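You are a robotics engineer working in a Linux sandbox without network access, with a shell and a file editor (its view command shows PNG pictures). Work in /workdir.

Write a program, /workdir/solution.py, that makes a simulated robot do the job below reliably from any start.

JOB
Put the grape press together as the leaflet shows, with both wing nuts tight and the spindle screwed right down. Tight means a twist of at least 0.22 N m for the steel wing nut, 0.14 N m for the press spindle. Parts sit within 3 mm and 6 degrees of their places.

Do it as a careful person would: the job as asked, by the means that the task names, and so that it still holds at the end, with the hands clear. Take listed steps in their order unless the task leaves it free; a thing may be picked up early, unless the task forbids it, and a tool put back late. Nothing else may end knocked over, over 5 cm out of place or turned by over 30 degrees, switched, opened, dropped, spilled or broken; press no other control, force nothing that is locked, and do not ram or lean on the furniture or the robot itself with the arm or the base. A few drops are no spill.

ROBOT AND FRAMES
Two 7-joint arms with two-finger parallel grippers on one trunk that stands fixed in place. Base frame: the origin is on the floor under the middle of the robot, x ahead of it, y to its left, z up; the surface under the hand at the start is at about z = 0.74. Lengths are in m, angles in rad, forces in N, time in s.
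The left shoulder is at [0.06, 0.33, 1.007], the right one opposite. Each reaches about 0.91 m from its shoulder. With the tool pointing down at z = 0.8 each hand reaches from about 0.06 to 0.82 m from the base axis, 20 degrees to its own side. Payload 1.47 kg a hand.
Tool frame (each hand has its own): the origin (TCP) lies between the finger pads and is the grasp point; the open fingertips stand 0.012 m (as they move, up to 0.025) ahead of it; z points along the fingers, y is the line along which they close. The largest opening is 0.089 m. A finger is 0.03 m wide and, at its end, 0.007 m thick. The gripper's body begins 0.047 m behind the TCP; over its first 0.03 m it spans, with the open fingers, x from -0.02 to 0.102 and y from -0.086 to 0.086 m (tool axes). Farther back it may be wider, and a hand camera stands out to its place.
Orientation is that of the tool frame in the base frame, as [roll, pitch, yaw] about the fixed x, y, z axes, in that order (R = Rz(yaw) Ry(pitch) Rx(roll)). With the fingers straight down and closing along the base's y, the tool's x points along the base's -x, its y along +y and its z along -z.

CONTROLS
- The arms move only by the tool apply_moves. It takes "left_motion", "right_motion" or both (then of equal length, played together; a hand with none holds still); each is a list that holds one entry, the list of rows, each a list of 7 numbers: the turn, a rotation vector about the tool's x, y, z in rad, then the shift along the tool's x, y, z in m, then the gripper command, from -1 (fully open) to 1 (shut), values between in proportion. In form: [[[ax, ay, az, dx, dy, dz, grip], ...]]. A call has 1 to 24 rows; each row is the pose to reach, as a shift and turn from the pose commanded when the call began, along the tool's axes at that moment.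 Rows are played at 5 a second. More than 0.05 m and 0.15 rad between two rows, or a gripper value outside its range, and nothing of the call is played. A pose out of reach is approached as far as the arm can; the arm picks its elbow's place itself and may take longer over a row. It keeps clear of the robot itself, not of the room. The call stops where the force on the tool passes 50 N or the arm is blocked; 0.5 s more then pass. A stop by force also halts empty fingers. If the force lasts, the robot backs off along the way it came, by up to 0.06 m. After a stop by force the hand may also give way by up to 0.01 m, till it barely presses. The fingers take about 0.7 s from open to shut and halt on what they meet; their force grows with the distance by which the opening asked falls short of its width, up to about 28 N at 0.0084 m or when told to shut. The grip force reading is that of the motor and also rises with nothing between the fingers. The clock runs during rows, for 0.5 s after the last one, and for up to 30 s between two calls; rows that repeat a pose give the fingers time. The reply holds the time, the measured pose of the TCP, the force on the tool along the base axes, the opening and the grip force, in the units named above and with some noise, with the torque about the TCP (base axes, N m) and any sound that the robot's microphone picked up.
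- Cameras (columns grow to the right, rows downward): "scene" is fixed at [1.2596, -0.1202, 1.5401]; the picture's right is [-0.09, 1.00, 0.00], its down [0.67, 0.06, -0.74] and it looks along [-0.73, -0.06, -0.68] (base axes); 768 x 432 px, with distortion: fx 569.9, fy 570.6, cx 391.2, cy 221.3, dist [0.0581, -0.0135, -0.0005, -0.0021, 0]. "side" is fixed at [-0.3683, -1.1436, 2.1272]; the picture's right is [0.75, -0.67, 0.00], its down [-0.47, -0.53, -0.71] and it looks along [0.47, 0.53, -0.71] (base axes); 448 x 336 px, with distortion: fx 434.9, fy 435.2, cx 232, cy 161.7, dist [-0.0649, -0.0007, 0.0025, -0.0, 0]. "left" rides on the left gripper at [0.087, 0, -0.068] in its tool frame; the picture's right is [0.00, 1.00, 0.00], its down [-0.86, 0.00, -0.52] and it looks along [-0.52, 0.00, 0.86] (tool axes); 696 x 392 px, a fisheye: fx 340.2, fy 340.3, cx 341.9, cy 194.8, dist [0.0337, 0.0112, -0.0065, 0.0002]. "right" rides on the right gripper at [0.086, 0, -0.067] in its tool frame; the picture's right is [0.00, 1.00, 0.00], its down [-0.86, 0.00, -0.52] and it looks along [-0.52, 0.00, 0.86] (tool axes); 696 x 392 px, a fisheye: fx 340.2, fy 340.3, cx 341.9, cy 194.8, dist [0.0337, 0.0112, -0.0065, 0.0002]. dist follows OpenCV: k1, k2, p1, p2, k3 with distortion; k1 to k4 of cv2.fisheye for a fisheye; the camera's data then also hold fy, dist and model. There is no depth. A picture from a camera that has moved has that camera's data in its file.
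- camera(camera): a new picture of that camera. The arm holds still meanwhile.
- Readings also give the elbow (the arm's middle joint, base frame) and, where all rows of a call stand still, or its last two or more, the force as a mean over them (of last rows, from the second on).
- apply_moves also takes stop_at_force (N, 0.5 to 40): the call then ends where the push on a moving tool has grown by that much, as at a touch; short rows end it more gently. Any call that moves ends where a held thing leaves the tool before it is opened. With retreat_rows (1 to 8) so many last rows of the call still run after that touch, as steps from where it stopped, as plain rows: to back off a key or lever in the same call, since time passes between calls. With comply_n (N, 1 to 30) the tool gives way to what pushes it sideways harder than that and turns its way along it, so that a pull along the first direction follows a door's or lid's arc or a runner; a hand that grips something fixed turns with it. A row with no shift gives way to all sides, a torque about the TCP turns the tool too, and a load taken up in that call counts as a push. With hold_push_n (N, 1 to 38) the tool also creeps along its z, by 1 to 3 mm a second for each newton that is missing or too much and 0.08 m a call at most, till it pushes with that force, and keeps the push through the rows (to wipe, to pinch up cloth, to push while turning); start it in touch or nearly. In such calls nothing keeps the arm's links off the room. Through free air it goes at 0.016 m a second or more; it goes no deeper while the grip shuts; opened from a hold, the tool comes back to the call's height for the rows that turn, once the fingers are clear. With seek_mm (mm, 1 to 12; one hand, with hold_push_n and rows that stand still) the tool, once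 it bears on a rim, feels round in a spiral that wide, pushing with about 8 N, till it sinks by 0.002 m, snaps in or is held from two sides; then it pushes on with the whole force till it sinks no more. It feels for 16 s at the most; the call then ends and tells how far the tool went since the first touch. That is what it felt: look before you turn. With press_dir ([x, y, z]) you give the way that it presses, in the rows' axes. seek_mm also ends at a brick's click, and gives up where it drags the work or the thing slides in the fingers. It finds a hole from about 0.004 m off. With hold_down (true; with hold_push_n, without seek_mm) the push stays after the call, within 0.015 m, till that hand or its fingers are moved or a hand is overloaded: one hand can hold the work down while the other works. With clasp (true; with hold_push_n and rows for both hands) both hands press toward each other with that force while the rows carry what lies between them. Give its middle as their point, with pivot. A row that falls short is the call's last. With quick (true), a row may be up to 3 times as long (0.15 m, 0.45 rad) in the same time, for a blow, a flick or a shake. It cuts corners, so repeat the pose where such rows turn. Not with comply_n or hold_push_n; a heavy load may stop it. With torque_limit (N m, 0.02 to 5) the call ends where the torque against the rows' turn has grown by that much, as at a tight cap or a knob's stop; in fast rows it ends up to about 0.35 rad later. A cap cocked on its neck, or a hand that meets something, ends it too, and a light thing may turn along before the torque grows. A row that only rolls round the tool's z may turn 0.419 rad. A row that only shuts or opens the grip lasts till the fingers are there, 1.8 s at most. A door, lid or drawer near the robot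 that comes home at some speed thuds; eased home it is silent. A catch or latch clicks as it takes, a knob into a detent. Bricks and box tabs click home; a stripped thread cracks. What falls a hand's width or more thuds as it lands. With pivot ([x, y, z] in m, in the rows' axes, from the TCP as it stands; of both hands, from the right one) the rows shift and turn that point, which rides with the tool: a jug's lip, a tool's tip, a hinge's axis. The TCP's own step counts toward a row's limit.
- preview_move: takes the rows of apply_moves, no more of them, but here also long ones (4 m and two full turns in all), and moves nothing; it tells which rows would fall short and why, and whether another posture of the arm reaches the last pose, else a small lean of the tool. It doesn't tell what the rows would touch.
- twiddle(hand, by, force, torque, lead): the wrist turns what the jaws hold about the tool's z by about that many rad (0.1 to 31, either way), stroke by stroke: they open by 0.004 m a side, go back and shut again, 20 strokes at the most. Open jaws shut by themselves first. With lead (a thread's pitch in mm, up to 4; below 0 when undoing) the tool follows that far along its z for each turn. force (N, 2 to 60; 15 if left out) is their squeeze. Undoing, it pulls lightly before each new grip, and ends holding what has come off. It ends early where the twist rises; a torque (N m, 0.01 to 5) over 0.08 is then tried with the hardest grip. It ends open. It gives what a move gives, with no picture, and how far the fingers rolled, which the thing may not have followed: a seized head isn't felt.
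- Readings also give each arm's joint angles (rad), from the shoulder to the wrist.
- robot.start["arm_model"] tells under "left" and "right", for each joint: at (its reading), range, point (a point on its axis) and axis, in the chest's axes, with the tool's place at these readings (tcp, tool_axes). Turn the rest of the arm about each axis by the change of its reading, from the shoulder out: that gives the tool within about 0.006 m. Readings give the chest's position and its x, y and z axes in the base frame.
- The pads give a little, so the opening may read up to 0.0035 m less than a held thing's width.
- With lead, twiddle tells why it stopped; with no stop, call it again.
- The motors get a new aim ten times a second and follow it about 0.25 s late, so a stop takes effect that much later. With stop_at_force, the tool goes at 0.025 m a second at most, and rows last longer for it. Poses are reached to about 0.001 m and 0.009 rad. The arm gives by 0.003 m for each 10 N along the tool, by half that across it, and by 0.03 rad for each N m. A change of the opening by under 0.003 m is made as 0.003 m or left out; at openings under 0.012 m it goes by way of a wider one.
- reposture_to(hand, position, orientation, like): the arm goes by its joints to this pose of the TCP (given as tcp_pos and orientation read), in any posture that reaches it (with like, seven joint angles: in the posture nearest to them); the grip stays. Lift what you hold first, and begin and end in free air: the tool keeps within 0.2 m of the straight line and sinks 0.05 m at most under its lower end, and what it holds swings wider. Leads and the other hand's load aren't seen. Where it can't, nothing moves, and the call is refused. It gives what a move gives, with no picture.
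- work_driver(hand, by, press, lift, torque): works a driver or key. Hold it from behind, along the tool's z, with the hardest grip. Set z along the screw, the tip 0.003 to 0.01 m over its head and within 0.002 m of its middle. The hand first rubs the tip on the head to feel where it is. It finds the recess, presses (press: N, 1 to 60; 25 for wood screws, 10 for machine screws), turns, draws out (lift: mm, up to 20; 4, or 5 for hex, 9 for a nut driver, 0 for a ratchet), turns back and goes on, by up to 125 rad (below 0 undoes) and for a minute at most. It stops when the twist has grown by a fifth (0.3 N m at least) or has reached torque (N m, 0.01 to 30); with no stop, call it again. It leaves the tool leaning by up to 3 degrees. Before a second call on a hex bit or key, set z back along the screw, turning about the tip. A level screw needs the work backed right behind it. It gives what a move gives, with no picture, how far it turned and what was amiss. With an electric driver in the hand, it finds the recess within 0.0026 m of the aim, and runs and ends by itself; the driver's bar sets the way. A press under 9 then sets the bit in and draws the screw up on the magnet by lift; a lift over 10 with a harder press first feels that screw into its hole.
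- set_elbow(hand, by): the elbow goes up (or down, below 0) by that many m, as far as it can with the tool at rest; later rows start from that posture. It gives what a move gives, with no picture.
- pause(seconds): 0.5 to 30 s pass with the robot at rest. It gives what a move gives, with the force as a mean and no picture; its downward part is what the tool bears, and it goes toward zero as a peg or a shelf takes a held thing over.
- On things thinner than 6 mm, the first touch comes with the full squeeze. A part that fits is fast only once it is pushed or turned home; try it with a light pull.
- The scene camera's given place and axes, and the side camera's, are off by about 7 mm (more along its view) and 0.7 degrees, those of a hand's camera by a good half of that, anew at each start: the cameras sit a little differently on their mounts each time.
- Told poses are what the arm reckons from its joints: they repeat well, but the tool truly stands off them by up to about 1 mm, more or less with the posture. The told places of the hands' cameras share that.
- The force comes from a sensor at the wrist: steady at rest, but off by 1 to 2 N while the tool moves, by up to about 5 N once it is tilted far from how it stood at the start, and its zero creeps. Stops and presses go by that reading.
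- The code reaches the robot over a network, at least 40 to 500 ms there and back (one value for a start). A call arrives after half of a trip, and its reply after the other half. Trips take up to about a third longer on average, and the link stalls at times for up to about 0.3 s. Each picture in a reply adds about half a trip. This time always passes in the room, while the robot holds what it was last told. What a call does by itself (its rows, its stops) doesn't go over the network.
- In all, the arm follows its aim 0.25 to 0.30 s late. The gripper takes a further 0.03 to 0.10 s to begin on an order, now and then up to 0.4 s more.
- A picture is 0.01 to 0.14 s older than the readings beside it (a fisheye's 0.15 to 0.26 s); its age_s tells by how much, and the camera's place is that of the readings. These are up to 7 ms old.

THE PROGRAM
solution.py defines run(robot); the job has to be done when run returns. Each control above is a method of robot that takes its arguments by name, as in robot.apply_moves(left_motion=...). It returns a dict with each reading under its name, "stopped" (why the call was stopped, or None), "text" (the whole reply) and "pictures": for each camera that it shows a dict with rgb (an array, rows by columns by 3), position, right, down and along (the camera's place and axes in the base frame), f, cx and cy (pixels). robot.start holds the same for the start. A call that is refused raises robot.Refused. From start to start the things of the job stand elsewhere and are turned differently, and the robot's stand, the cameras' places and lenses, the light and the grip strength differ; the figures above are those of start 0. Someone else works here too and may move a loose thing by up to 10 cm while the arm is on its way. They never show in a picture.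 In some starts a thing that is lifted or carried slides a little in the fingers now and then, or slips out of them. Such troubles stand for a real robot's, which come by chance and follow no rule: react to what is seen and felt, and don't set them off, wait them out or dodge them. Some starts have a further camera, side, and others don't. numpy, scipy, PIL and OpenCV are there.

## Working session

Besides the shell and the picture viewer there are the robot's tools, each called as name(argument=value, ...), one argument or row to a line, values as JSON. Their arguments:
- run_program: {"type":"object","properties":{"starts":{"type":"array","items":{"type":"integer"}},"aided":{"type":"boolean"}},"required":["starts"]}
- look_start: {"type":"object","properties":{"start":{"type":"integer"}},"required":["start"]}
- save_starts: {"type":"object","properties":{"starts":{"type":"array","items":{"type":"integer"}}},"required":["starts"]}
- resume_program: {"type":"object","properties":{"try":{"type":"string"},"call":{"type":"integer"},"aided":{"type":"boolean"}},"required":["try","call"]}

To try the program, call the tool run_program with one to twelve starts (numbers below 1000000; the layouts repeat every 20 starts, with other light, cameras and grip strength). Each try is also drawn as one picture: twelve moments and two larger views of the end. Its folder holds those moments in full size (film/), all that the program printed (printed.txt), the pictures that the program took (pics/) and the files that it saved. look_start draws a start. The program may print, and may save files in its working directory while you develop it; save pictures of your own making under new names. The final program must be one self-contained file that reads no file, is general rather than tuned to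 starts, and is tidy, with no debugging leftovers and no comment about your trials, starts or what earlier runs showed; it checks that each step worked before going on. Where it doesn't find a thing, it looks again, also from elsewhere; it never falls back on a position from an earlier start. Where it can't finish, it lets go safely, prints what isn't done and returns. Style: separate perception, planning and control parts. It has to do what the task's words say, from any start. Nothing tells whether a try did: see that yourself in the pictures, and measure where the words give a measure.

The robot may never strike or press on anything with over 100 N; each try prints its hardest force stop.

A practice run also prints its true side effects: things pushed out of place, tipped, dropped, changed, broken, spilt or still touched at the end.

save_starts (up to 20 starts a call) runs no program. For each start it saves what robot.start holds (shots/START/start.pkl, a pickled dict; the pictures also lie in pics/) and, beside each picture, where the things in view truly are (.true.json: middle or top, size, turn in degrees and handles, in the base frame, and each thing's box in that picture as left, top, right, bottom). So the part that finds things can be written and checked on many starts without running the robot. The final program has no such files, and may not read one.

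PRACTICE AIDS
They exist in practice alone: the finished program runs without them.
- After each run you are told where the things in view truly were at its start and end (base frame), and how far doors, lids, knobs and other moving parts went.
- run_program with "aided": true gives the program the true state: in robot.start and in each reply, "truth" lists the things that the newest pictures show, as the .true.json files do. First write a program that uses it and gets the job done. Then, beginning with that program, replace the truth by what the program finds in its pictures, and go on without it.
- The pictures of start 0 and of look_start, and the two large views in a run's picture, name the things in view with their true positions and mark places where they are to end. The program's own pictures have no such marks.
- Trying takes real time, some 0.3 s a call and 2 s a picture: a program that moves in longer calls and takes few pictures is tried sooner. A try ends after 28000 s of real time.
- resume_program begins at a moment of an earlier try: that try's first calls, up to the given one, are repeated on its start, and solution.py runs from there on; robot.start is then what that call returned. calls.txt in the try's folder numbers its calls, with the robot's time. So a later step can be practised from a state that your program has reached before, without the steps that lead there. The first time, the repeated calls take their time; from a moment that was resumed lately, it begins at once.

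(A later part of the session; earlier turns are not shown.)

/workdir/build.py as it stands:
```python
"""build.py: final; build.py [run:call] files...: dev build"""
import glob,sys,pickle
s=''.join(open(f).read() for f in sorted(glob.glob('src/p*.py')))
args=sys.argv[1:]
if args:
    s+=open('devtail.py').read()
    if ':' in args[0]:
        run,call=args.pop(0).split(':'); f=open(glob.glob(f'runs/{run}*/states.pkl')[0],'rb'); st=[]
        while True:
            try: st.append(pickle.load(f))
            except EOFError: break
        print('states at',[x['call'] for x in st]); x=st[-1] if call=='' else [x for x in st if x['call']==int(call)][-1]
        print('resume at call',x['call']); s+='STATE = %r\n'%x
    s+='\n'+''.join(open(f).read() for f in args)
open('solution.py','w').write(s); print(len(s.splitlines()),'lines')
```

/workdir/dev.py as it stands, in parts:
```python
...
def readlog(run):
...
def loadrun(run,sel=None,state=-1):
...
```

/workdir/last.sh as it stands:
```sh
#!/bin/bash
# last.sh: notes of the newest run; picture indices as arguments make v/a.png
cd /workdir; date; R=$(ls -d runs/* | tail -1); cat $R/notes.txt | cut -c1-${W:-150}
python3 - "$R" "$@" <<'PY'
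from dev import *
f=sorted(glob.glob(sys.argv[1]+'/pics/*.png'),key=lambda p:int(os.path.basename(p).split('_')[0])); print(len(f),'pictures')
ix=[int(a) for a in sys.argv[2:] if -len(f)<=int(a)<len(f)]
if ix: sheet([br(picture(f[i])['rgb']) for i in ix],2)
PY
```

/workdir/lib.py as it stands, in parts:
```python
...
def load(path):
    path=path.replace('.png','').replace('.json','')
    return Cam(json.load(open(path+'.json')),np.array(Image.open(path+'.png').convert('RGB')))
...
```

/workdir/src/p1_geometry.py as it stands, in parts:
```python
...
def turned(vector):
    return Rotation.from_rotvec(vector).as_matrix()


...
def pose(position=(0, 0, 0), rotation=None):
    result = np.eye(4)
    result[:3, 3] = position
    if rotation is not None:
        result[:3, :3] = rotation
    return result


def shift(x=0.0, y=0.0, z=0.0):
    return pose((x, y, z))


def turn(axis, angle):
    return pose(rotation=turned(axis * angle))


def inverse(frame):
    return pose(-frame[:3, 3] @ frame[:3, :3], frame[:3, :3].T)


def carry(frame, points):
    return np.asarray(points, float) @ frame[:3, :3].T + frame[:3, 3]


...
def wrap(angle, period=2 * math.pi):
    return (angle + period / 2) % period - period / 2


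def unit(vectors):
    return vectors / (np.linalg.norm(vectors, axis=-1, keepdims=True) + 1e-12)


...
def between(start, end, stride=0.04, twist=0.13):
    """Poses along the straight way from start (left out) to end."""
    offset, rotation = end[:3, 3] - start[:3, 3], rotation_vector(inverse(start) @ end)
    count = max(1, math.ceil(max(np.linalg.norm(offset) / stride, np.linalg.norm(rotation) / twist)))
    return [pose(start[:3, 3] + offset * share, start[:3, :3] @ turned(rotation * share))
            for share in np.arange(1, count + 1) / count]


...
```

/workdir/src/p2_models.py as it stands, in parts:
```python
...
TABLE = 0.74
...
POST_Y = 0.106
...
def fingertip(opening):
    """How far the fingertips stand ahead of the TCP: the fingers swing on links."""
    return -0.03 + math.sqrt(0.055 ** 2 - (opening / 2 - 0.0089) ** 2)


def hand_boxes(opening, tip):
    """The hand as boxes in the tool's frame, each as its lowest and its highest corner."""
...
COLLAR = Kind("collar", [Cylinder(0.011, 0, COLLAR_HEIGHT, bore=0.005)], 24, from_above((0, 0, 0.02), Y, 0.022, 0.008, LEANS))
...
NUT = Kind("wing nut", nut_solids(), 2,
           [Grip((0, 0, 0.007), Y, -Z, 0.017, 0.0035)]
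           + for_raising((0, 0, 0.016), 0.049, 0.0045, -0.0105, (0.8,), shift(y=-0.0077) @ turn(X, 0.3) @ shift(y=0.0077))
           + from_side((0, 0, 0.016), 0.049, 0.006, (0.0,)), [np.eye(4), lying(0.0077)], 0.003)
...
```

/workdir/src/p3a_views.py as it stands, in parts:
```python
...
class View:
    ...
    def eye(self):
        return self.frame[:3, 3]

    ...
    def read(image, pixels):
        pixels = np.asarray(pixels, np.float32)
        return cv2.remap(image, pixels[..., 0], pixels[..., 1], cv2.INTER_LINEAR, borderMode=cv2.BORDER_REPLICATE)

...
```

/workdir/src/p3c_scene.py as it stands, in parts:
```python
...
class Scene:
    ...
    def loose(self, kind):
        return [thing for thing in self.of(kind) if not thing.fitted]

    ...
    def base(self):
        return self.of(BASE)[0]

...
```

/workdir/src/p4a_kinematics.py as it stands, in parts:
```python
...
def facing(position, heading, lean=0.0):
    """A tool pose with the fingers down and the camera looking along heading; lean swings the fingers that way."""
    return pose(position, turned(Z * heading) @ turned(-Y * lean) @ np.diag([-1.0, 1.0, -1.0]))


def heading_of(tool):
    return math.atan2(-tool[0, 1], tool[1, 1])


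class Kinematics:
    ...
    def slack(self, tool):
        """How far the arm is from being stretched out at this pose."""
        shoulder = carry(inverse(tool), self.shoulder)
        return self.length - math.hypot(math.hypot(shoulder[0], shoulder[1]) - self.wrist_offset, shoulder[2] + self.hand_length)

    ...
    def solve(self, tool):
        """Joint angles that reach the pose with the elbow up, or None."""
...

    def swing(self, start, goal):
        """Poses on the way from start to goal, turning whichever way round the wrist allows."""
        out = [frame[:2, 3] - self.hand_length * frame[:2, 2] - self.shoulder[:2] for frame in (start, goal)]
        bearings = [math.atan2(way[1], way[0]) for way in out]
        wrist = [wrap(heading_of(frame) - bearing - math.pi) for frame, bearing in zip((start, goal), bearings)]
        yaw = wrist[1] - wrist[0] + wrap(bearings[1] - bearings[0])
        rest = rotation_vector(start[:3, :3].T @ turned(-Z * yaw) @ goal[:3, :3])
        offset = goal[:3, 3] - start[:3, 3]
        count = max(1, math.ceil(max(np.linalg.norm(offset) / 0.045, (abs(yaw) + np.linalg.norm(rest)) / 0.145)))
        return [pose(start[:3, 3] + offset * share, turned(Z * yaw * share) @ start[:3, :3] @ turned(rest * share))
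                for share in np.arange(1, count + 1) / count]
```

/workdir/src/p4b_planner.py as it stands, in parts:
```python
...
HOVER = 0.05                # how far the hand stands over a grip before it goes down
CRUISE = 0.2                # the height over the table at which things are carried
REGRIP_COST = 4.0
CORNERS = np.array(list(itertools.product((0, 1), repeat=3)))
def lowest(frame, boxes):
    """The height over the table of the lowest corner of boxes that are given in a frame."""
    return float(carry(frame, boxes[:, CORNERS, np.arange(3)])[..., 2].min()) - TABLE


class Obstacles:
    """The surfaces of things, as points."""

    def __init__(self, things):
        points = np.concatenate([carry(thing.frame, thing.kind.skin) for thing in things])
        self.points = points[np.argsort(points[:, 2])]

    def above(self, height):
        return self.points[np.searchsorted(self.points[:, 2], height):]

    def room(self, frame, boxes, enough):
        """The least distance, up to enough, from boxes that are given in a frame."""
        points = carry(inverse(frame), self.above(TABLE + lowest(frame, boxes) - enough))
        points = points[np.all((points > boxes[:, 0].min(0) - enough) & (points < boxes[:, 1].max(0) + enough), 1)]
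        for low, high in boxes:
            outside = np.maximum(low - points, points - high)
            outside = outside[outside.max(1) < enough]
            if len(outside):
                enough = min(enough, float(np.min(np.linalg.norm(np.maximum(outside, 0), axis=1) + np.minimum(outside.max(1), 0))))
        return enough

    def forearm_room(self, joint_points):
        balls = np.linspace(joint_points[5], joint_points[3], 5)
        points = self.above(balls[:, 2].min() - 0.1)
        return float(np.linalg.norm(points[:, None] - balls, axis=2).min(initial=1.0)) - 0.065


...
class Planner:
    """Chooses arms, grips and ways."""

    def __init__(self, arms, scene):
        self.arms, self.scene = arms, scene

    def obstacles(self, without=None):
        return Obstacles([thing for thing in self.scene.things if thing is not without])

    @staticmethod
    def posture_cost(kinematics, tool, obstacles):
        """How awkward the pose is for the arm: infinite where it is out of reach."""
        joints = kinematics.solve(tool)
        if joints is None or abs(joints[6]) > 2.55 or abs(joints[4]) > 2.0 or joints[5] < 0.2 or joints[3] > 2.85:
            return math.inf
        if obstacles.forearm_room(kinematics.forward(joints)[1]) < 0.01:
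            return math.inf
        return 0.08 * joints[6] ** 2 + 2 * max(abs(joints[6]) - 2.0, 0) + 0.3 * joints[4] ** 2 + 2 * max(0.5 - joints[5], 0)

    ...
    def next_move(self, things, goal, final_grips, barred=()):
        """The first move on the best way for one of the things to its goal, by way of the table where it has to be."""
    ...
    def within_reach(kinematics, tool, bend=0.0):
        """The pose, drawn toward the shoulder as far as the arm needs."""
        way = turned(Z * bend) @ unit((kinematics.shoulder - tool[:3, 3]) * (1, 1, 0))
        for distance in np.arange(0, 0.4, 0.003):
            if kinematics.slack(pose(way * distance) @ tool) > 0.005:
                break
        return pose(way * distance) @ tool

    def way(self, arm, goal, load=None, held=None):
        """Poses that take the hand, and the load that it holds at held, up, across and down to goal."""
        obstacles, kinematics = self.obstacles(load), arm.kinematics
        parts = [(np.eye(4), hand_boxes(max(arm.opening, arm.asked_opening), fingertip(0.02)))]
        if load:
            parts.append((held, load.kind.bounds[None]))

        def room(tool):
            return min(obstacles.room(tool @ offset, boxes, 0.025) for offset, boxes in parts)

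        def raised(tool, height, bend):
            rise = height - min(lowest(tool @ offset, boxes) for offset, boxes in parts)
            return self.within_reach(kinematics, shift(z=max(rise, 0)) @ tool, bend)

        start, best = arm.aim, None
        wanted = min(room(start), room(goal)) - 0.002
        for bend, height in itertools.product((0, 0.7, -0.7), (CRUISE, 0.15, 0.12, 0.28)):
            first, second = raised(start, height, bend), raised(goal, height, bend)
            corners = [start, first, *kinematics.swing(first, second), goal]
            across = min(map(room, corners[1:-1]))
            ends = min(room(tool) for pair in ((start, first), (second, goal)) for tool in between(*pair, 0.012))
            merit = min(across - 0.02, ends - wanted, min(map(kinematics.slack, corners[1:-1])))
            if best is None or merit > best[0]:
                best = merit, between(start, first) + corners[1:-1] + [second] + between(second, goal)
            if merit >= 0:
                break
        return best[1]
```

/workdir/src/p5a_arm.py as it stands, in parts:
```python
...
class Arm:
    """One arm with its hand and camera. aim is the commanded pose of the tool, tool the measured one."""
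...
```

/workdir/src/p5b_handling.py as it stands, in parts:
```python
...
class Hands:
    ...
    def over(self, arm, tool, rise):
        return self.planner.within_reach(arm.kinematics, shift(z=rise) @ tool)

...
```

View /workdir/v/a.png

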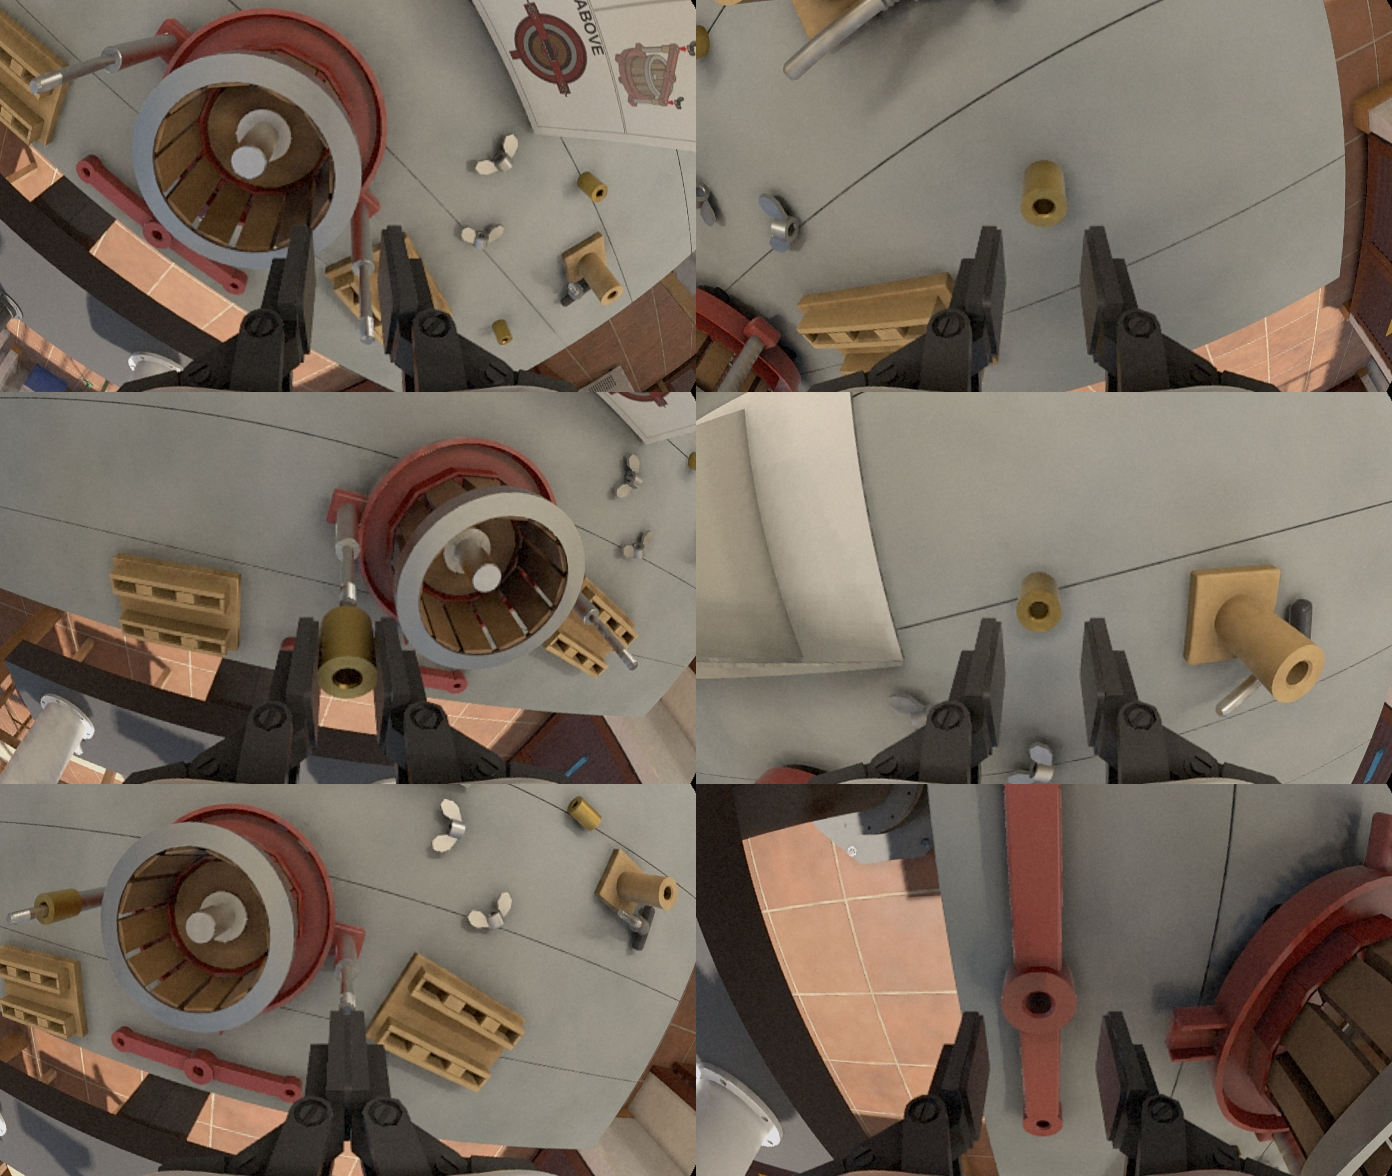

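```bash
cd /workdir
W=200 ./last.sh | head -24 | tail -14; python3 -c "
import cv2; print(cv2.__version__, cv2.getNumThreads())"
```

```text
  width 0.0219 force [ 0.22 -0.28 -0.12]
  [216] apply_moves stopped in row 2 (right hand): the held thing left the tool; the comma 
  lifted 0.0000 force [ 0.2 -0.2 -0.2] [0.01 0.01 0.01]
  in hand [ 0.205 -0.001  0.133] [0.    0.001 0.   ] support 0.35 23
  base moved [ 0.128 -0.593  0.157] support 0.82
  [220] apply_moves stopped in row 8 (right hand): the force on the tool changed by as muc 
  lowered [ 0.507 -0.388 51.293] [ 0.3 -0.2 -0.1] stopped in row 8 (right hand): the force on the tool changed by as much as was asked; the commanded pose now lies on the row's line, as far along as t
  [221] apply_moves  {'the right tool went since the first touch': [-0.0026, 0.0026, -0.0004]}
  seek [-1.993  2.412 49.993] [-1.44 -0.65  4.85] 17.5
plan right 0 True 0.4 cpu 0.0 t 510.1 call 223
take yoke right moved [0.826 0.367 0.127] support 0.83
  width 0.0340 force [-0.95 -0.23  0.41]
  lifted 0.0340 force [ 0.2 -0.3 -5.9] [ 0.02  0.01 -0.01]
  [230] apply_moves stopped in row 4 (right hand): the held thing left the tool; the comma 
4.12.0 2Exception ignored on flushing sys.stdout:
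BrokenPipeError: [Errno 32] Broken pipe
```

resume_program(
  try="014_start0",
  call=197,
)

```text
start 0: the program crashed; ended at 563 s after 54 calls; force stops 0; side effects: none; picture: runs/020_start0/film.png
truly, at the start (base frame, m): oak stave middle [0.385, 0.109, 0.796], turned -86.0 degrees; oak stave middle [0.389, 0.061, 0.796], turned -86.0 degrees; oak stave middle [0.392, 0.013, 0.796], turned -86.0 degrees; oak stave middle [0.445, 0.113, 0.796], turned -86.0 degrees; oak stave middle [0.449, 0.065, 0.796], turned -86.0 degrees; oak stave middle [0.452, 0.017, 0.796], turned -86.0 degrees; oak stave middle [0.495, -0.383, 0.796], turned -103.0 degrees; oak stave middle [0.484, -0.429, 0.796], turned -103.0 degrees; oak stave middle [0.473, -0.476, 0.796], turned -103.0 degrees; oak stave middle [0.554, -0.397, 0.796], turned -103.0 degrees; oak stave middle [0.542, -0.443, 0.796], turned -103.0 degrees; oak stave middle [0.531, -0.49, 0.796], turned -103.0 degrees; pressing plate middle [0.593, 0.241, 0.773], turned 109.0 degrees; basket hoop middle [0.618, 0.059, 0.748], turned -89.0 degrees; press yoke middle [0.391, -0.185, 0.751], turned -91.0 degrees; brass collar middle [0.767, -0.475, 0.755], turned -53.0 degrees
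truly, at the end (base frame, m): oak stave middle [0.631, -0.185, 0.812], turned 105.0 degrees; oak stave middle [0.631, -0.215, 0.812], turned -105.0 degrees; oak stave middle [0.616, -0.241, 0.812], turned -135.0 degrees; oak stave middle [0.616, -0.159, 0.812], turned 135.0 degrees; oak stave middle [0.59, -0.144, 0.812], turned 165.0 degrees; oak stave middle [0.59, -0.256, 0.812], turned -165.0 degrees; oak stave middle [0.534, -0.159, 0.812], turned -135.0 degrees; oak stave middle [0.534, -0.241, 0.812], turned -45.0 degrees; oak stave middle [0.56, -0.256, 0.812], turned -15.0 degrees; oak stave middle [0.519, -0.215, 0.812], turned 105.0 degrees; oak stave middle [0.519, -0.185, 0.812], turned 76.0 degrees; oak stave middle [0.56, -0.144, 0.812], turned 15.0 degrees; pressing plate middle [0.575, -0.2, 0.803], turned 110.0 degrees; basket hoop middle [0.575, -0.2, 0.849], turned -73.0 degrees; press yoke middle [0.575, -0.201, 0.891], turned -90.0 degrees; brass collar middle [0.576, -0.306, 0.865], turned -18.0 degrees
DIVERGED left [ 0.004  0.002 -0.003]
Traceback (most recent call last):
  File "solution.py", line 1165, in run
    held = h.take(m); tool = h.bring(m, held, 0.02); held = inverse(a.tool) @ nut.frame
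  File "solution.py", line 995, in take
    self.travel(arm, self.over(arm, thing.frame @ move.turn @ grip.tool, HOVER))
    ~~~~~~~~~~~^^^^^^^^^^^^^^^^^^^^^^^^^^^^^^^^^^^^^^^^^^^^^^^^^^^^^^^^^^^^^^^^^
  File "solution.py", line 986, in travel
    raise Trouble("the %s arm did not get through" % arm.side)
<run_path>.Trouble: the right arm did not get through
```

```bash
cd /workdir; W=200 ./last.sh -8 -7 -6 -5 -4 -3 -2 -1 | tail -n +24
```

```text
take wing nut right moved [-0.442 -0.133 -0.06 ] support 0.95
  width 0.0481 force [ 0.19 -0.06 -0.21]
  lifted 0.0481 force [-0.1 -0.1 -1. ] [-0.04  0.02  0.  ]
  in hand [0.797 0.006 0.564] [-0.     0.006 -0.   ] support 0.79 201
  [248] apply_moves stopped in row 4 (right hand): the force on the tool changed by as muc 
  lowered [-0.217  0.057  0.216] [ 0.1 -0.4  0. ] stopped in row 4 (right hand): the force on the tool changed by as much as was asked; the commanded pose now lies on the row's line, as far along as t
  [251] apply_moves  {'right hand out of reach, approached as far as the arm can': 'row 6 (row 6: the arm is stretched; short by 0.002 m and 0.052 rad)'}
9 pictures
```

```bash
cd /workdir; python3 - <<'E'
from dev import *
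st=pickle.load(open('shots/0/start.pkl','rb')); st['stopped']=None
class R: start=st
a=Arm(R,'right'); K=a.kinematics
L=readlog('runs/020_start0'); n,k,r=L[-1]; p=L[-2][2]
T=pose(p['right_tcp_pos'],Rotation.from_euler('xyz',p['right_orientation']).as_matrix()); print(p['right_joint angles'],K.slack(T))
for row in k['right_motion'][0]:
    P=T@pose(row[3:6],turned(row[:3])); print(P[:3,3],P[:3,2],round(K.slack(P),4),K.solve(P))
print(r['right_tcp_pos'],r['right_joint angles'],r['right_elbow'])
E
```

```text
[0.852, 1.087, 0.187, 0.888, -0.661, 1.321, -1.196] 0.02192436667805253
[0.5477 0.1622 0.8323] [ 0.3261 -0.3245 -0.8879] 0.0204 [ 0.9397  1.0422  0.      0.8871 -0.4883  1.3216 -1.2712]
[0.5477 0.1622 0.8601] [ 0.3261 -0.3245 -0.8879] 0.0176 [ 0.9424  1.0187  0.      0.8522 -0.4818  1.3746 -1.2968]
[0.5477 0.1622 0.888 ] [ 0.3261 -0.3245 -0.8879] 0.0137 [ 0.9455  1.0067  0.      0.7972 -0.4762  1.4354 -1.3254]
[0.5477 0.1622 0.888 ] [ 0.3261 -0.3245 -0.8879] 0.0137 [ 0.9455  1.0067  0.      0.7972 -0.4762  1.4354 -1.3254]
[0.5492 0.1608 0.8877] [ 0.2723 -0.3347 -0.9021] 0.0031 [ 0.9357  1.1187  0.      0.5842 -0.431   1.5587 -1.2877]
[0.5506 0.1593 0.8874] [ 0.2199 -0.3371 -0.9154] -0.0058 None
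[0.5521 0.1579 0.8871] [ 0.17   -0.3322 -0.9278] -0.0131 None
[0.5535 0.1564 0.8869] [ 0.1236 -0.3204 -0.9392] -0.0186 None
[0.555  0.155  0.8866] [ 0.0815 -0.3025 -0.9497] -0.0224 None
[0.5564 0.1536 0.8863] [ 0.0446 -0.2794 -0.9592] -0.0243 None
[0.5579 0.1521 0.886 ] [ 0.0134 -0.2518 -0.9677] -0.0246 None
[0.5593 0.1507 0.8858] [-0.0114 -0.2209 -0.9752] -0.0232 None
[0.5608 0.1492 0.8855] [-0.0297 -0.1877 -0.9818] -0.0203 None
[0.5623 0.1478 0.8852] [-0.041  -0.1533 -0.9873] -0.0161 None
[0.5637 0.1464 0.8849] [-0.0456 -0.1187 -0.9919] -0.0106 None
[0.5652 0.1449 0.8847] [-0.0434 -0.085  -0.9954] -0.0041 None
[0.5666 0.1435 0.8844] [-0.0347 -0.0534 -0.998 ] 0.0031 [ 0.7567  1.0842  0.      0.6014 -0.0149  1.5177 -0.2374]
[0.5681 0.142  0.8841] [-0.0201 -0.0247 -0.9995] 0.0109 [ 0.75    0.9931  0.      0.7714 -0.0044  1.4084 -0.1396]
[0.5695 0.1406 0.8838] [ 0. -0. -1.] 0.019 [ 0.7456  0.9318  0.      0.8871  0.0001  1.3227 -0.0399]
[0.5695 0.1406 0.8838] [ 0.  0. -1.] 0.019 [ 0.7456  0.9318  0.      0.8871  0.0001  1.3227 -0.0399]
[0.5695 0.1406 0.8506] [ 0.  0. -1.] 0.0247 [ 0.7456  0.947   0.      0.9551  0.0001  1.2394 -0.0399]
[0.5695 0.1406 0.8173] [ 0.  0. -1.] 0.0286 [ 0.7456  0.9767  0.      0.9981  0.0001  1.1668 -0.0399]
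[0.5695 0.1406 0.8173] [ 0.  0. -1.] 0.0286 [ 0.7456  0.9767  0.      0.9981  0.0001  1.1668 -0.0399]
[0.5695 0.1406 0.8173] [ 0.  0. -1.] 0.0286 [ 0.7456  0.9767  0.      0.9981  0.0001  1.1668 -0.0399]
[0.5483, 0.159, 0.8871] [0.906, 1.244, 0.162, 0.354, -0.564, 1.684, -1.258] [0.235, -0.093, 1.0521]
```

```bash
cd /workdir; python3 - <<'E'
s=open('src/p4a_kinematics.py').read()
i=s.index("    def swing(")
s=s[:i]+'''    def drawn_in(self, tool, bend=0.0):
        """The pose, drawn toward the shoulder as far as the arm needs."""
        way = turned(Z * bend) @ unit((self.shoulder - tool[:3, 3]) * (1, 1, 0))
        for _ in range(12):
            lack = 0.008 - self.slack(tool)
            if lack < 0.001:
                break
            tool = pose(way * lack) @ tool
        return tool

    def bearing(self, point):
        return math.atan2(point[1] - self.shoulder[1], point[0] - self.shoulder[0])

    def swing(self, start, goal):
        """Poses from start to goal, in half rows, turning whichever way round the wrist allows."""
        states = []
        for frame in (start, goal):
            tilt = unit(np.cross(-Z, frame[:3, 2])) * math.acos(np.clip(-frame[2, 2], -1, 1))
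            bearing = self.bearing(frame[:3, 3] - self.hand_length * frame[:3, 2])
            heading = bearing + math.pi + wrap(heading_of(turned(-tilt) @ frame[:3, :3]) - bearing - math.pi)
            states.append(np.r_[frame[:3, 3], tilt, heading])
        change = states[1] - states[0]
        rows = max(1, math.ceil(max(np.linalg.norm(change[:3]) / 0.04, np.linalg.norm(change[3:]) / 0.135)))
        return [pose(state[:3], turned(state[3:6])) @ facing((0, 0, 0), state[6]) for state in np.linspace(*states, 2 * rows + 1)]
'''
open('src/p4a_kinematics.py','w').write(s)
s=open('src/p4b_planner.py').read()
s=s.replace("CRUISE = 0.2                # the height over the table at which things are carried\n","")
s=s.replace('''    def forearm_room(''','''    def lift(self, frame, boxes, margin):
        """How far boxes that are given in a frame have to be raised to pass over everything with a margin."""
        floor = lowest(frame, boxes)
        lift, points = max(margin - floor, 0.0), self.above(TABLE + floor - margin)
        corners = carry(frame, boxes[:, CORNERS, np.arange(3)]).reshape(-1, 3)[:, :2]
        points = points[np.all((points[:, :2] > corners.min(0) - 1.5 * margin) & (points[:, :2] < corners.max(0) + 1.5 * margin), 1)]
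        points, up = carry(inverse(frame), points), np.where(np.abs(frame[2, :3]) < 1e-6, 1e-6, frame[2, :3])
        for low, high in boxes if len(points) else ():
            first, second = (points - low + margin) / up, (points - high - margin) / up
            leave = np.maximum(first, second).min(1)
            lift = leave[leave > np.minimum(first, second).max(1)].max(initial=lift)
        return float(lift)

    def forearm_room(''')
s=s.replace('''class Obstacles:''','''def arched(heights):
    """The lowest profile over the heights that has no dip."""
    heights = np.array(heights)
    for start, end in itertools.combinations(range(len(heights)), 2):
        heights[start:end] = np.maximum(heights[start:end], heights[start] + (heights[end] - heights[start]) * np.arange(end - start) / (end - start))
    return heights


class Obstacles:''')
i=s.index("    @staticmethod\n    def within_reach")
s=s[:i]+'''    def way(self, arm, goal, load=None, held=None):
        """Poses that take the hand, and the load that it holds at held, over whatever stands between it and goal."""
        obstacles, kinematics = self.obstacles(load), arm.kinematics
        parts = [(np.eye(4), hand_boxes(opening, fingertip(min(opening, 0.03)))) for opening in {arm.opening, max(arm.opening, arm.asked_opening)}]
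        if load:
            parts.append((held, load.kind.bounds[None]))

        def room(tool):
            return min(obstacles.room(tool @ offset, boxes, 0.012) for offset, boxes in parts)

        track, best = kinematics.swing(arm.aim, goal), None
        wanted = min(room(arm.aim), room(goal)) - 0.002
        for margin, bend in itertools.product((0.022, 0.012, 0.006), (0, 0.7, -0.7)):
            poses = [kinematics.drawn_in(tool, bend) for tool in track]
            for _ in range(5):
                lifts = [max(obstacles.lift(tool @ offset, boxes, margin) for offset, boxes in parts) for tool in poses]
                if max(lifts) < 0.002:
                    break
                heights = arched([tool[2, 3] + lift for tool, lift in zip(poses, lifts)])
                poses = [kinematics.drawn_in(shift(z=height - tool[2, 3]) @ tool, bend) for tool, height in zip(track, heights)]
            ends = between(arm.aim, poses[0], 0.01) + between(poses[-1], goal, 0.01)
            merit = min(min(map(room, ends)) - wanted, 0.004 - max(lifts), min(map(kinematics.slack, poses)))
            if best is None or merit > best[0]:
                best = merit, [arm.aim, poses[0], *poses[::2], poses[-1], goal]
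            if merit >= 0:
                break
        return [tool for start, end in zip(best[1], best[1][1:]) for tool in between(start, end, 0.047, 0.145)]
'''
open('src/p4b_planner.py','w').write(s)
s=open('src/p5b_handling.py').read()
s=s.replace("self.planner.within_reach(arm.kinematics, shift(z=rise) @ tool)","arm.kinematics.drawn_in(shift(z=rise) @ tool)")
open('src/p5b_handling.py','w').write(s)
E
python3 build.py 014:197 s0.py e2.py e7.py; cat > t12.py <<'E'
from dev import *
sc,views=loadrun('runs/014_start0',sel=[],state=0)
st=pickle.load(open('shots/0/start.pkl','rb')); st['stopped']=None
class R: start=st
arms=[Arm(R,s) for s in ('left','right')]
P=Planner(arms,sc); B=sc.base.frame; a=arms[1]
for kind,goal,fg in ((COLLAR,B@shift(0,POST_Y,0.11),9),(NUT,B@shift(0,POST_Y,0.171),1)):
    m=P.next_move(sc.loose(kind),goal,kind.grips[:fg]); a=m.arm; a.opening=m.grip.width; a.asked_opening=0
    a.aim=shift(z=0.028)@m.thing.frame@m.turn@m.grip.tool; G=shift(z=0.078)@m.goal@m.grip.cant@m.grip.tool
    t=time.time(); w=P.way(a,G,m.thing,inverse(m.grip.tool)); print(time.time()-t,len(w))
    print(np.array([np.r_[p[:3,3],p[:3,2],heading_of(p),a.kinematics.slack(p)] for p in w])[::2].round(3))
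E
python3 t12.py
```

```text
states at [197, 209, 222, 234, 238]
resume at call 197
1205 lines
0.035886287689208984 18
[[ 0.571 -0.611  0.805  0.     0.    -1.     2.618  0.14 ]
 [ 0.571 -0.574  0.827  0.     0.    -1.     2.674  0.154]
 [ 0.572 -0.5    0.872  0.     0.    -1.     2.786  0.172]
 [ 0.573 -0.426  0.916  0.     0.    -1.     2.898  0.177]
 [ 0.573 -0.353  0.96   0.     0.    -1.     3.011  0.168]
 [ 0.574 -0.279  0.971  0.     0.    -1.     3.123  0.16 ]
 [ 0.574 -0.205  0.971  0.     0.    -1.    -3.048  0.149]
 [ 0.575 -0.131  0.971  0.     0.    -1.    -2.936  0.128]
 [ 0.575 -0.094  0.971  0.     0.    -1.    -2.88   0.115]]
0.6237959861755371 40
[[ 0.644 -0.429  0.796 -0.489 -0.525 -0.697  0.821  0.009]
 [ 0.641 -0.413  0.838 -0.47  -0.522 -0.712  0.919  0.014]
 [ 0.637 -0.381  0.908 -0.43  -0.515 -0.741  1.128  0.017]
 [ 0.632 -0.348  0.933 -0.39  -0.507 -0.768  1.36   0.022]
 [ 0.628 -0.316  0.953 -0.348 -0.499 -0.794  1.616  0.025]
 [ 0.623 -0.284  0.959 -0.305 -0.49  -0.816  1.893  0.031]
 [ 0.618 -0.252  0.964 -0.262 -0.48  -0.837  2.183  0.035]
 [ 0.614 -0.22   0.97  -0.217 -0.47  -0.855  2.477  0.038]
 [ 0.609 -0.188  0.975 -0.172 -0.46  -0.871  2.768  0.04 ]
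 [ 0.605 -0.156  0.981 -0.125 -0.448 -0.885  3.05   0.04 ]
 [ 0.6   -0.124  0.986 -0.079 -0.436 -0.896 -2.959  0.04 ]
 [ 0.596 -0.092  0.985 -0.032 -0.424 -0.905 -2.692  0.039]
 [ 0.591 -0.06   0.968  0.015 -0.412 -0.911 -2.429  0.044]
 [ 0.586 -0.028  0.949  0.063 -0.398 -0.915 -2.17   0.046]
 [ 0.582  0.004  0.931  0.11  -0.385 -0.916 -1.913  0.047]
 [ 0.577  0.037  0.912  0.158 -0.371 -0.915 -1.657  0.045]
 [ 0.573  0.069  0.894  0.205 -0.357 -0.911 -1.404  0.041]
 [ 0.568  0.101  0.875  0.251 -0.343 -0.905 -1.153  0.035]
 [ 0.563  0.133  0.856  0.298 -0.328 -0.896 -0.907  0.027]
 [ 0.561  0.149  0.847  0.321 -0.321 -0.891 -0.785  0.022]]
```

resume_program(
  try="014_start0",
  call=197,
)

```text
start 0: the program ran to its end; ended at 934 s after 268 calls; force stops 0; side effects: none; picture: runs/021_start0/film.png
truly, at the start (base frame, m): oak stave middle [0.385, 0.109, 0.796], turned -86.0 degrees; oak stave middle [0.389, 0.061, 0.796], turned -86.0 degrees; oak stave middle [0.392, 0.013, 0.796], turned -86.0 degrees; oak stave middle [0.445, 0.113, 0.796], turned -86.0 degrees; oak stave middle [0.449, 0.065, 0.796], turned -86.0 degrees; oak stave middle [0.452, 0.017, 0.796], turned -86.0 degrees; oak stave middle [0.495, -0.383, 0.796], turned -103.0 degrees; oak stave middle [0.484, -0.429, 0.796], turned -103.0 degrees; oak stave middle [0.473, -0.476, 0.796], turned -103.0 degrees; oak stave middle [0.554, -0.397, 0.796], turned -103.0 degrees; oak stave middle [0.542, -0.443, 0.796], turned -103.0 degrees; oak stave middle [0.531, -0.49, 0.796], turned -103.0 degrees; pressing plate middle [0.593, 0.241, 0.773], turned 109.0 degrees; basket hoop middle [0.618, 0.059, 0.748], turned -89.0 degrees; press yoke middle [0.391,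 -0.185, 0.751], turned -91.0 degrees; brass collar middle [0.767, -0.475, 0.755], turned -53.0 degrees
truly, at the end (base frame, m): oak stave middle [0.631, -0.185, 0.812], turned 105.0 degrees; oak stave middle [0.631, -0.215, 0.812], turned -105.0 degrees; oak stave middle [0.616, -0.241, 0.812], turned -135.0 degrees; oak stave middle [0.616, -0.159, 0.812], turned 135.0 degrees; oak stave middle [0.59, -0.144, 0.812], turned 165.0 degrees; oak stave middle [0.59, -0.256, 0.812], turned -165.0 degrees; oak stave middle [0.534, -0.159, 0.812], turned -135.0 degrees; oak stave middle [0.534, -0.241, 0.812], turned -45.0 degrees; oak stave middle [0.559, -0.256, 0.812], turned -15.0 degrees; oak stave middle [0.519, -0.215, 0.812], turned 105.0 degrees; oak stave middle [0.519, -0.185, 0.812], turned 75.0 degrees; oak stave middle [0.56, -0.144, 0.812], turned 15.0 degrees; pressing plate middle [0.575, -0.2, 0.803], turned 110.0 degrees; basket hoop middle [0.575, -0.2, 0.849], turned -73.0 degrees; press yoke middle [0.575, -0.201, 0.891], turned -90.0 degrees; brass collar middle [0.575, -0.306, 0.865], turned -17.0 degrees
DIVERGED left [ 0.004  0.002 -0.003]
```

```bash
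cd /workdir; W=200 ./last.sh -8 -7 -6 -5 -4 -3 -2 -1 | tail -n +24
```

```text
take wing nut right moved [-0.533 -0.149 -0.067] support 0.90
  width 0.0481 force [ 0.12 -0.11 -0.29]
  lifted 0.0481 force [ 0.1 -0.1 -0.6] [-0.02  0.02 -0.01]
  in hand [0.631 0.004 0.755] [-0.     0.007 -0.   ] support 0.71 201
  lowered [-0.271  0.767 -0.191] [-0.2 -0.5 -0.6] None
take wing nut right moved [ 0.399 -0.375  0.002] support 0.47
  width 0.0175 force [ 0.13 -0.18  0.  ]
  lifted 0.0175 force [ 0.2 -0.3 -0.6] [0.03 0.02 0.  ]
  in hand [-0.445 -0.006 -0.498] [ 0.    -0.002 -0.   ] support 0.57 198
  base moved [-0.053 -0.777  0.202] support 0.83
  [259] apply_moves stopped in row 7 (right hand): the force on the tool changed by as muc 
  lowered [ 0.217 -0.768  2.322] [ 0.1 -1.   0.3] stopped in row 7 (right hand): the force on the tool changed by as much as was asked; the commanded pose now lies on the row's line, as far along as t
start foot [   0.503 -107.524  164.024] F [ 0.1 -1.   0.3] T [ 0.01 -0.01 -0.02] w 0.0175 j7 -1.57 t 574.7 stopped in row 7 (right hand): the force on the tool changed
turn 0 foot [   0.176 -105.152  163.229] F [ 1.   2.4 -2.8] T [0.03 0.04 0.03] w 0.0175 j7 1.53 t 577.9 None
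   shut foot [   0.414 -107.445  163.122] F [ 0.44 -0.23 -0.08] T [0.02 0.   0.01] w 0.0175 j7 -1.57 t 586.0 None
turn 1 foot [   0.286 -105.419  162.326] F [ 0.5  2.7 -0.1] T [ 0.12 -0.02  0.02] w 0.0175 j7 1.54 t 589.6 None
   shut foot [   0.419 -107.728  162.324] F [ 0.65 -0.18 -0.14] T [ 0.02  0.   -0.01] w 0.0175 j7 -1.56 t 597.5 None
turn 2 foot [   0.334 -104.978  161.825] F [ 0.8  2.1 -0.3] T [0.09 0.02 0.03] w 0.0175 j7 1.55 t 600.7 None
   shut foot [   0.318 -107.628  161.624] F [-0.08 -0.32 -0.11] T [0.03 0.   0.  ] w 0.0175 j7 -1.56 t 608.6 None
turn 3 foot [   0.132 -105.35   161.025] F [-0.2  2.4 -0.2] T [ 0.07 -0.01  0.03] w 0.0175 j7 1.55 t 612.2 None
   shut foot [   0.177 -107.881  160.725] F [-0.07 -0.49 -0.13] T [0.07 0.   0.01] w 0.0175 j7 -1.56 t 620.3 None
turn 4 foot [   0.343 -105.144  160.226] F [ 0.4  2.3 -0.3] T [0.07 0.   0.03] w 0.0175 j7 1.55 t 624.0 None
   shut foot [   0.319 -107.528  160.324] F [-0.26 -0.34 -0.16] T [0.04 0.01 0.01] w 0.0175 j7 -1.56 t 631.9 None
turn 5 foot [   0.332 -105.45   159.525] F [-0.7  2.1 -0.3] T [ 0.11 -0.08  0.04] w 0.0175 j7 1.54 t 635.1 None
   shut foot [   0.36  -107.075  159.523] F [-0.46 -0.38 -0.06] T [0.03 0.03 0.  ] w 0.0175 j7 -1.57 t 642.9 None
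turn 6 foot [   0.287 -105.647  158.926] F [ 0.4  2.3 -0.3] T [ 0.07 -0.01  0.03] w 0.0175 j7 1.54 t 647.0 None
   shut foot [   0.327 -107.049  159.422] F [-0.35 -0.32  0.92] T [0.04 0.02 0.  ] w 0.0175 j7 -1.57 t 654.7 None
turn 7 foot [   0.083 -105.863  158.527] F [ 0.   2.3 -0.2] T [0.06 0.   0.02] w 0.0175 j7 1.54 t 658.8 None
   shut foot [   0.118 -107.     159.023] F [ 0.77 -0.34 -0.26] T [0.03 0.02 0.01] w 0.0175 j7 -1.56 t 667.1 None
turn 8 foot [   0.147 -106.101  158.325] F [ 0.2 -0.1 -0.3] T [0.03 0.   0.02] w 0.0175 j7 1.55 t 670.7 None
   shut foot [   0.116 -107.572  158.723] F [ 0.04 -0.3  -0.3 ] T [0.03 0.01 0.02] w 0.0175 j7 -1.56 t 678.6 None
turn 9 foot [   0.066 -105.559  158.028] F [-0.4  2.4 -0.2] T [0.07 0.04 0.04] w 0.0175 j7 1.54 t 685.8 None
   shut foot [   0.176 -107.725  158.324] F [ 0.43 -0.28 -0.41] T [0.04 0.01 0.01] w 0.0175 j7 -1.56 t 693.7 None
turn 10 foot [   0.09  -106.303  157.624] F [ 0.1  0.1 -0.4] T [0.03 0.03 0.02] w 0.0167 j7 1.55 t 700.9 None
   shut foot [   0.143 -107.343  157.322] F [-0.37 -0.12 -0.14] T [ 0.04 -0.01  0.02] w 0.0167 j7 -1.56 t 709.0 None
  [338] apply_moves stopped in row 2 (right hand): the torque grew by the amount asked; th 
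turn 11 foot [  -0.198 -105.898  156.725] F [-1.   1.4 -0.3] T [ 0.04  0.02 -0.16] w 0.0165 j7 1.51 t 716.4 stopped in row 2 (right hand): the torque grew by the amount
time: 716.4
left_tcp_pos: [0.3959, 0.5486, 1.0829]
left_orientation: [-3.14, 0.002, 0.004]
left_wrist_force: [0.1, -0.2, -1.0]
left_ft_torque: [0.03, 0.01, 0.0]
left_width: 0.0888
left_grip_force: 0.0
left_joint angles: [-0.243, -0.274, -0.283, 1.981, -0.079, 1.426, -0.499]
left_elbow: [0.026, 0.3371, 1.303]
right_tcp_pos: [0.5744, -0.306, 0.924]
right_orientation: [-3.137, 0.0, -1.49]
right_wrist_force: [-1.0, 1.4, -0.3]
right_ft_torque: [0.04, 0.02, -0.16]
right_width: 0.0165
right_grip_force: 27.6
right_joint angles: [0.234, 0.19, -0.199, 1.939, 0.045, 1.012, 1.506]
right_elbow: [0.1659, -0.3162, 1.2851]
right joints allow a turn about the tool's z of: [1.571, -4.538]
chest position: [-0.0001, 0.0001, 1.007]
chest axes: [[1.0, 0.0, 0.0], [0.0, 1.0, 0.0], [0.0, 0.0, 1.0]]
stopped in row 2 (right hand): the torque grew by the amount asked; the commanded pose is now the measured one
  more foot [  -0.216 -105.902  156.724] F [-0.29  0.34 -0.22] T [0.06 0.01 0.1 ] w 0.0165 j7 1.52 t 717.8 None
  more foot [  -0.103 -105.804  156.724] F [ 0.18  0.01 -0.26] T [0.05 0.04 0.1 ] w 0.0167 j7 1.55 t 719.3 None
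  more foot [  -0.087 -105.808  156.724] F [ 0.17  0.02 -0.16] T [ 0.03 -0.03  0.1 ] w 0.0167 j7 1.58 t 720.7 None
  more foot [  -0.074 -105.811  156.724] F [ 0.24 -0.12 -0.03] T [0.08 0.02 0.12] w 0.0167 j7 1.61 t 722.1 None
  more foot [  -0.059 -105.815  156.724] F [ 0.13 -0.14 -0.13] T [0.01 0.02 0.17] w 0.0167 j7 1.64 t 723.5 None
  more foot [  -0.042 -105.72   156.724] F [ 0.21 -0.26 -0.14] T [0.06 0.05 0.17] w 0.0167 j7 1.67 t 724.9 None
  more foot [  -0.082 -105.561  156.725] F [ 0.23 -0.21 -0.01] T [0.07 0.01 0.17] w 0.0167 j7 1.70 t 726.4 None
  more foot [   0.037 -105.465  156.725] F [ 0.32 -0.12 -0.13] T [ 0.02 -0.07  0.21] w 0.0173 j7 1.73 t 727.8 None
  more foot [   0.054 -105.37   156.725] F [ 0.33 -0.2  -0.18] T [-0.01  0.    0.18] w 0.0173 j7 1.76 t 729.2 None
  more foot [   0.168 -105.274  156.725] F [ 0.34 -0.11 -0.26] T [ 0.06 -0.05  0.18] w 0.0173 j7 1.79 t 730.6 None
  more foot [   0.084 -105.479  156.625] F [-0.1   1.55 -0.08] T [ 0.05 -0.02  0.19] w 0.0173 j7 1.81 t 732.0 None
  more foot [   0.113 -105.63   156.627] F [ 0.01  0.42 -0.21] T [0.   0.03 0.15] w 0.0175 j7 1.84 t 733.4 None
  more foot [   0.231 -105.637  156.627] F [ 0.19 -0.04 -0.16] T [0.   0.   0.15] w 0.0175 j7 1.87 t 734.8 None
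  more foot [   0.208 -105.66   156.626] F [ 0.18 -0.1  -0.12] T [-0.01 -0.03  0.17] w 0.0175 j7 1.90 t 736.3 None
  more foot [   0.209 -105.631  156.626] F [ 0.25 -0.23 -0.16] T [ 0.04 -0.05  0.14] w 0.0175 j7 1.94 t 737.7 None
  more foot [   0.215 -105.663  156.626] F [ 0.13 -0.28 -0.12] T [ 0.09 -0.04  0.12] w 0.0175 j7 1.97 t 739.1 None
  more foot [   0.27  -105.757  156.626] F [ 0.13 -0.24 -0.27] T [0.04 0.05 0.09] w 0.0175 j7 2.00 t 740.5 None
  more foot [   0.284 -105.664  156.626] F [ 0.29 -0.2  -0.36] T [ 0.02 -0.02  0.13] w 0.0175 j7 2.02 t 741.9 None
  more foot [   0.302 -105.674  156.626] F [ 0.28 -0.28 -0.27] T [ 0.04 -0.03  0.08] w 0.0175 j7 2.06 t 743.4 None
  more foot [   0.395 -105.67   156.626] F [ 0.32 -0.23 -0.21] T [ 0.01 -0.03  0.1 ] w 0.0175 j7 2.08 t 744.8 None
  more foot [   0.4   -105.705  156.626] F [ 0.31 -0.21 -0.26] T [0.05 0.06 0.05] w 0.0175 j7 2.12 t 746.2 None
  more foot [   0.448 -105.702  156.626] F [ 0.16 -0.35 -0.16] T [0.01 0.01 0.03] w 0.0175 j7 2.15 t 747.6 None
  more foot [   0.443 -105.802  156.625] F [ 0.32 -0.32 -0.11] T [0.06 0.02 0.03] w 0.0175 j7 2.18 t 749.0 None
  more foot [   0.447 -105.771  156.625] F [ 0.37 -0.39 -0.32] T [ 0.06 -0.02  0.  ] w 0.0175 j7 2.21 t 750.4 None
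  more foot [   0.639 -105.566  156.625] F [ 0.15 -0.35 -0.2 ] T [ 0.01 -0.05  0.02] w 0.0173 j7 2.24 t 751.8 None
plan 9 False
take spindle right moved [ 0.454 -0.5    0.272] support 0.63
  width 0.0200 force [-0.23 -0.55 -0.04]
  lifted 0.0200 force [ 0.1 -0.4 -1.8] [0.07 0.01 0.02]
  in hand [-0.251 -0.018 -0.305] [0.001 0.002 0.001] support 0.78 339
  lowered [ 0.25  -0.47   0.612] [0.3 0.  0.3] None
plan 0 True
take spindle right moved [1.184 1.664 0.059] support 0.55
  width 0.0200 force [-0.68 -0.79 -0.16]
  lifted 0.0200 force [-0.7 -0.5 -1.6] [ 0.   -0.12  0.11]
  in hand [-0.361 -0.009 -1.006] [ 0.002 -0.002 -0.001] support 0.89 205
  base moved [-0.204 -0.194 -0.008] support 0.87
  lowered [ 0.579 -0.437  0.275] [-0.4 -0.6 -1.7] None
spindle [[ 0.998 -0.067 -0.015  0.   ]
 [ 0.067  0.998  0.006 -0.001]
 [ 0.014 -0.007  1.     0.119]] 0.9469026548672567
  [405] apply_moves stopped in row 3 (right hand): the force on the tool changed by as muc 
start foot [  0.039  -0.864 118.348] F [ 0.  -1.3 -0.4] T [ 0.05  0.   -0.01] w 0.014 j7 0.14 t 837.3 stopped in row 3 (right hand): the force on the tool changed
turn 0 foot [  1.665  -0.762 117.149] F [ 7.  -1.7 -0.5] T [ 0.12 -0.12  0.04] w 0.014 j7 3.06 t 840.9 None
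   shut foot [ -0.219  -1.378 117.249] F [ 0.37 -1.11 -0.4 ] T [0.02 0.02 0.  ] w 0.014 j7 0.07 t 848.8 None
turn 1 foot [  1.669  -0.887 115.849] F [ 8.3 -1.7 -0.4] T [0.04 0.03 0.04] w 0.014 j7 3.06 t 852.0 None
   shut foot [  0.156  -1.067 116.148] F [ 0.14 -1.75 -0.28] T [-0.01 -0.01 -0.01] w 0.014 j7 0.07 t 860.7 None
turn 2 foot [  0.32   -0.679 114.448] F [ 4.6 -2.6 -0.3] T [ 0.06 -0.05  0.04] w 0.014 j7 3.06 t 864.3 None
   shut foot [ -0.044  -1.065 115.048] F [ 0.3  -1.05 -0.31] T [0.04 0.   0.  ] w 0.014 j7 0.07 t 872.8 None
turn 3 foot [  0.404  -0.739 113.248] F [ 4.8 -1.7 -0.4] T [0.07 0.02 0.03] w 0.014 j7 3.06 t 876.1 None
   shut foot [ -0.219  -1.078 113.049] F [ 0.12 -1.68 -0.43] T [ 0.02 -0.01  0.  ] w 0.014 j7 0.07 t 884.5 None
turn 4 foot [  0.321  -1.422 111.849] F [ 4.8 -2.3 -0.4] T [ 0.07 -0.01  0.04] w 0.014 j7 3.07 t 888.1 None
   shut foot [ -0.428  -1.446 112.051] F [ 0.24 -2.02 -0.47] T [ 0.   -0.02  0.  ] w 0.014 j7 0.08 t 896.2 None
turn 5 foot [  0.326  -1.088 110.648] F [ 5.8 -1.1 -0.5] T [0.13 0.04 0.07] w 0.014 j7 3.06 t 900.0 None
   shut foot [ -0.458  -1.308 110.549] F [ 0.34 -1.88 -0.54] T [0.01 0.02 0.01] w 0.014 j7 0.07 t 908.4 None
turn 6 foot [  0.111  -0.849 108.948] F [ 0.8 -3.3 -0.6] T [ 0.08 -0.01  0.05] w 0.014 j7 3.06 t 911.8 None
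   shut foot [  0.296  -1.497 109.45 ] F [ 0.06 -1.98 -0.41] T [0.04 0.   0.  ] w 0.014 j7 0.07 t 919.3 None
  [455] apply_moves stopped in row 7 (right hand): the torque grew by the amount asked; th 
turn 7 foot [ -0.508  -0.85  108.049] F [ 0.5 -2.3 -0.6] T [ 0.04  0.   -0.01] w 0.014 j7 2.70 t 921.9 stopped in row 7 (right hand): the torque grew by the amount
time: 921.9
left_tcp_pos: [0.3959, 0.5485, 1.0829]
left_orientation: [-3.14, 0.002, 0.003]
left_wrist_force: [0.1, 0.0, -1.3]
left_ft_torque: [0.01, 0.0, -0.02]
left_width: 0.0888
left_grip_force: 0.0
left_joint angles: [-0.243, -0.274, -0.284, 1.981, -0.079, 1.426, -0.501]
left_elbow: [0.026, 0.3371, 1.303]
right_tcp_pos: [0.5746, -0.2003, 0.957]
right_orientation: [3.141, -0.004, -2.682]
right_wrist_force: [0.5, -2.3, -0.6]
right_ft_torque: [0.04, 0.0, -0.01]
right_width: 0.014
right_grip_force: 28.0
right_joint angles: [1.129, 0.363, -1.011, 1.794, 0.332, 1.173, 2.697]
right_elbow: [0.156, -0.231, 1.271]
right joints allow a turn about the tool's z of: [0.698, -5.934]
chest position: [-0.0001, -0.0, 1.007]
chest axes: [[1.0, 0.0, 0.0], [0.0, 1.0, 0.0001], [0.0, -0.0001, 1.0]]
stopped in row 7 (right hand): the torque grew by the amount asked; the commanded pose is now the measured one
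  more foot [ -0.511  -0.841 108.049] F [ 0.29 -1.51 -0.55] T [0.07 0.   0.14] w 0.014 j7 2.72 t 923.4 None
  more foot [ -0.414  -0.783 108.048] F [ 0.3  -0.78 -0.59] T [0.08 0.   0.14] w 0.014 j7 2.75 t 924.8 None
  more foot [ -0.41   -0.832 107.949] F [ 0.21 -0.51 -0.51] T [ 0.08 -0.01  0.15] w 0.014 j7 2.77 t 926.2 None
  more foot [ -0.273  -0.887 107.948] F [ 0.1  -0.38 -0.6 ] T [ 0.05 -0.04  0.17] w 0.014 j7 2.80 t 927.6 None
  more foot [ -0.278  -0.878 107.948] F [ 0.27 -0.54 -0.5 ] T [0.06 0.02 0.19] w 0.014 j7 2.83 t 929.0 None
  more foot [ -0.425  -0.776 107.949] F [ 0.3  -0.68 -0.63] T [0.09 0.01 0.21] w 0.014 j7 2.86 t 930.4 None
24 pictures
```

```bash
cd /workdir; ./last.sh 10 11 12 14 18 19 21 23 > /dev/null
```

```text
(no output)
```

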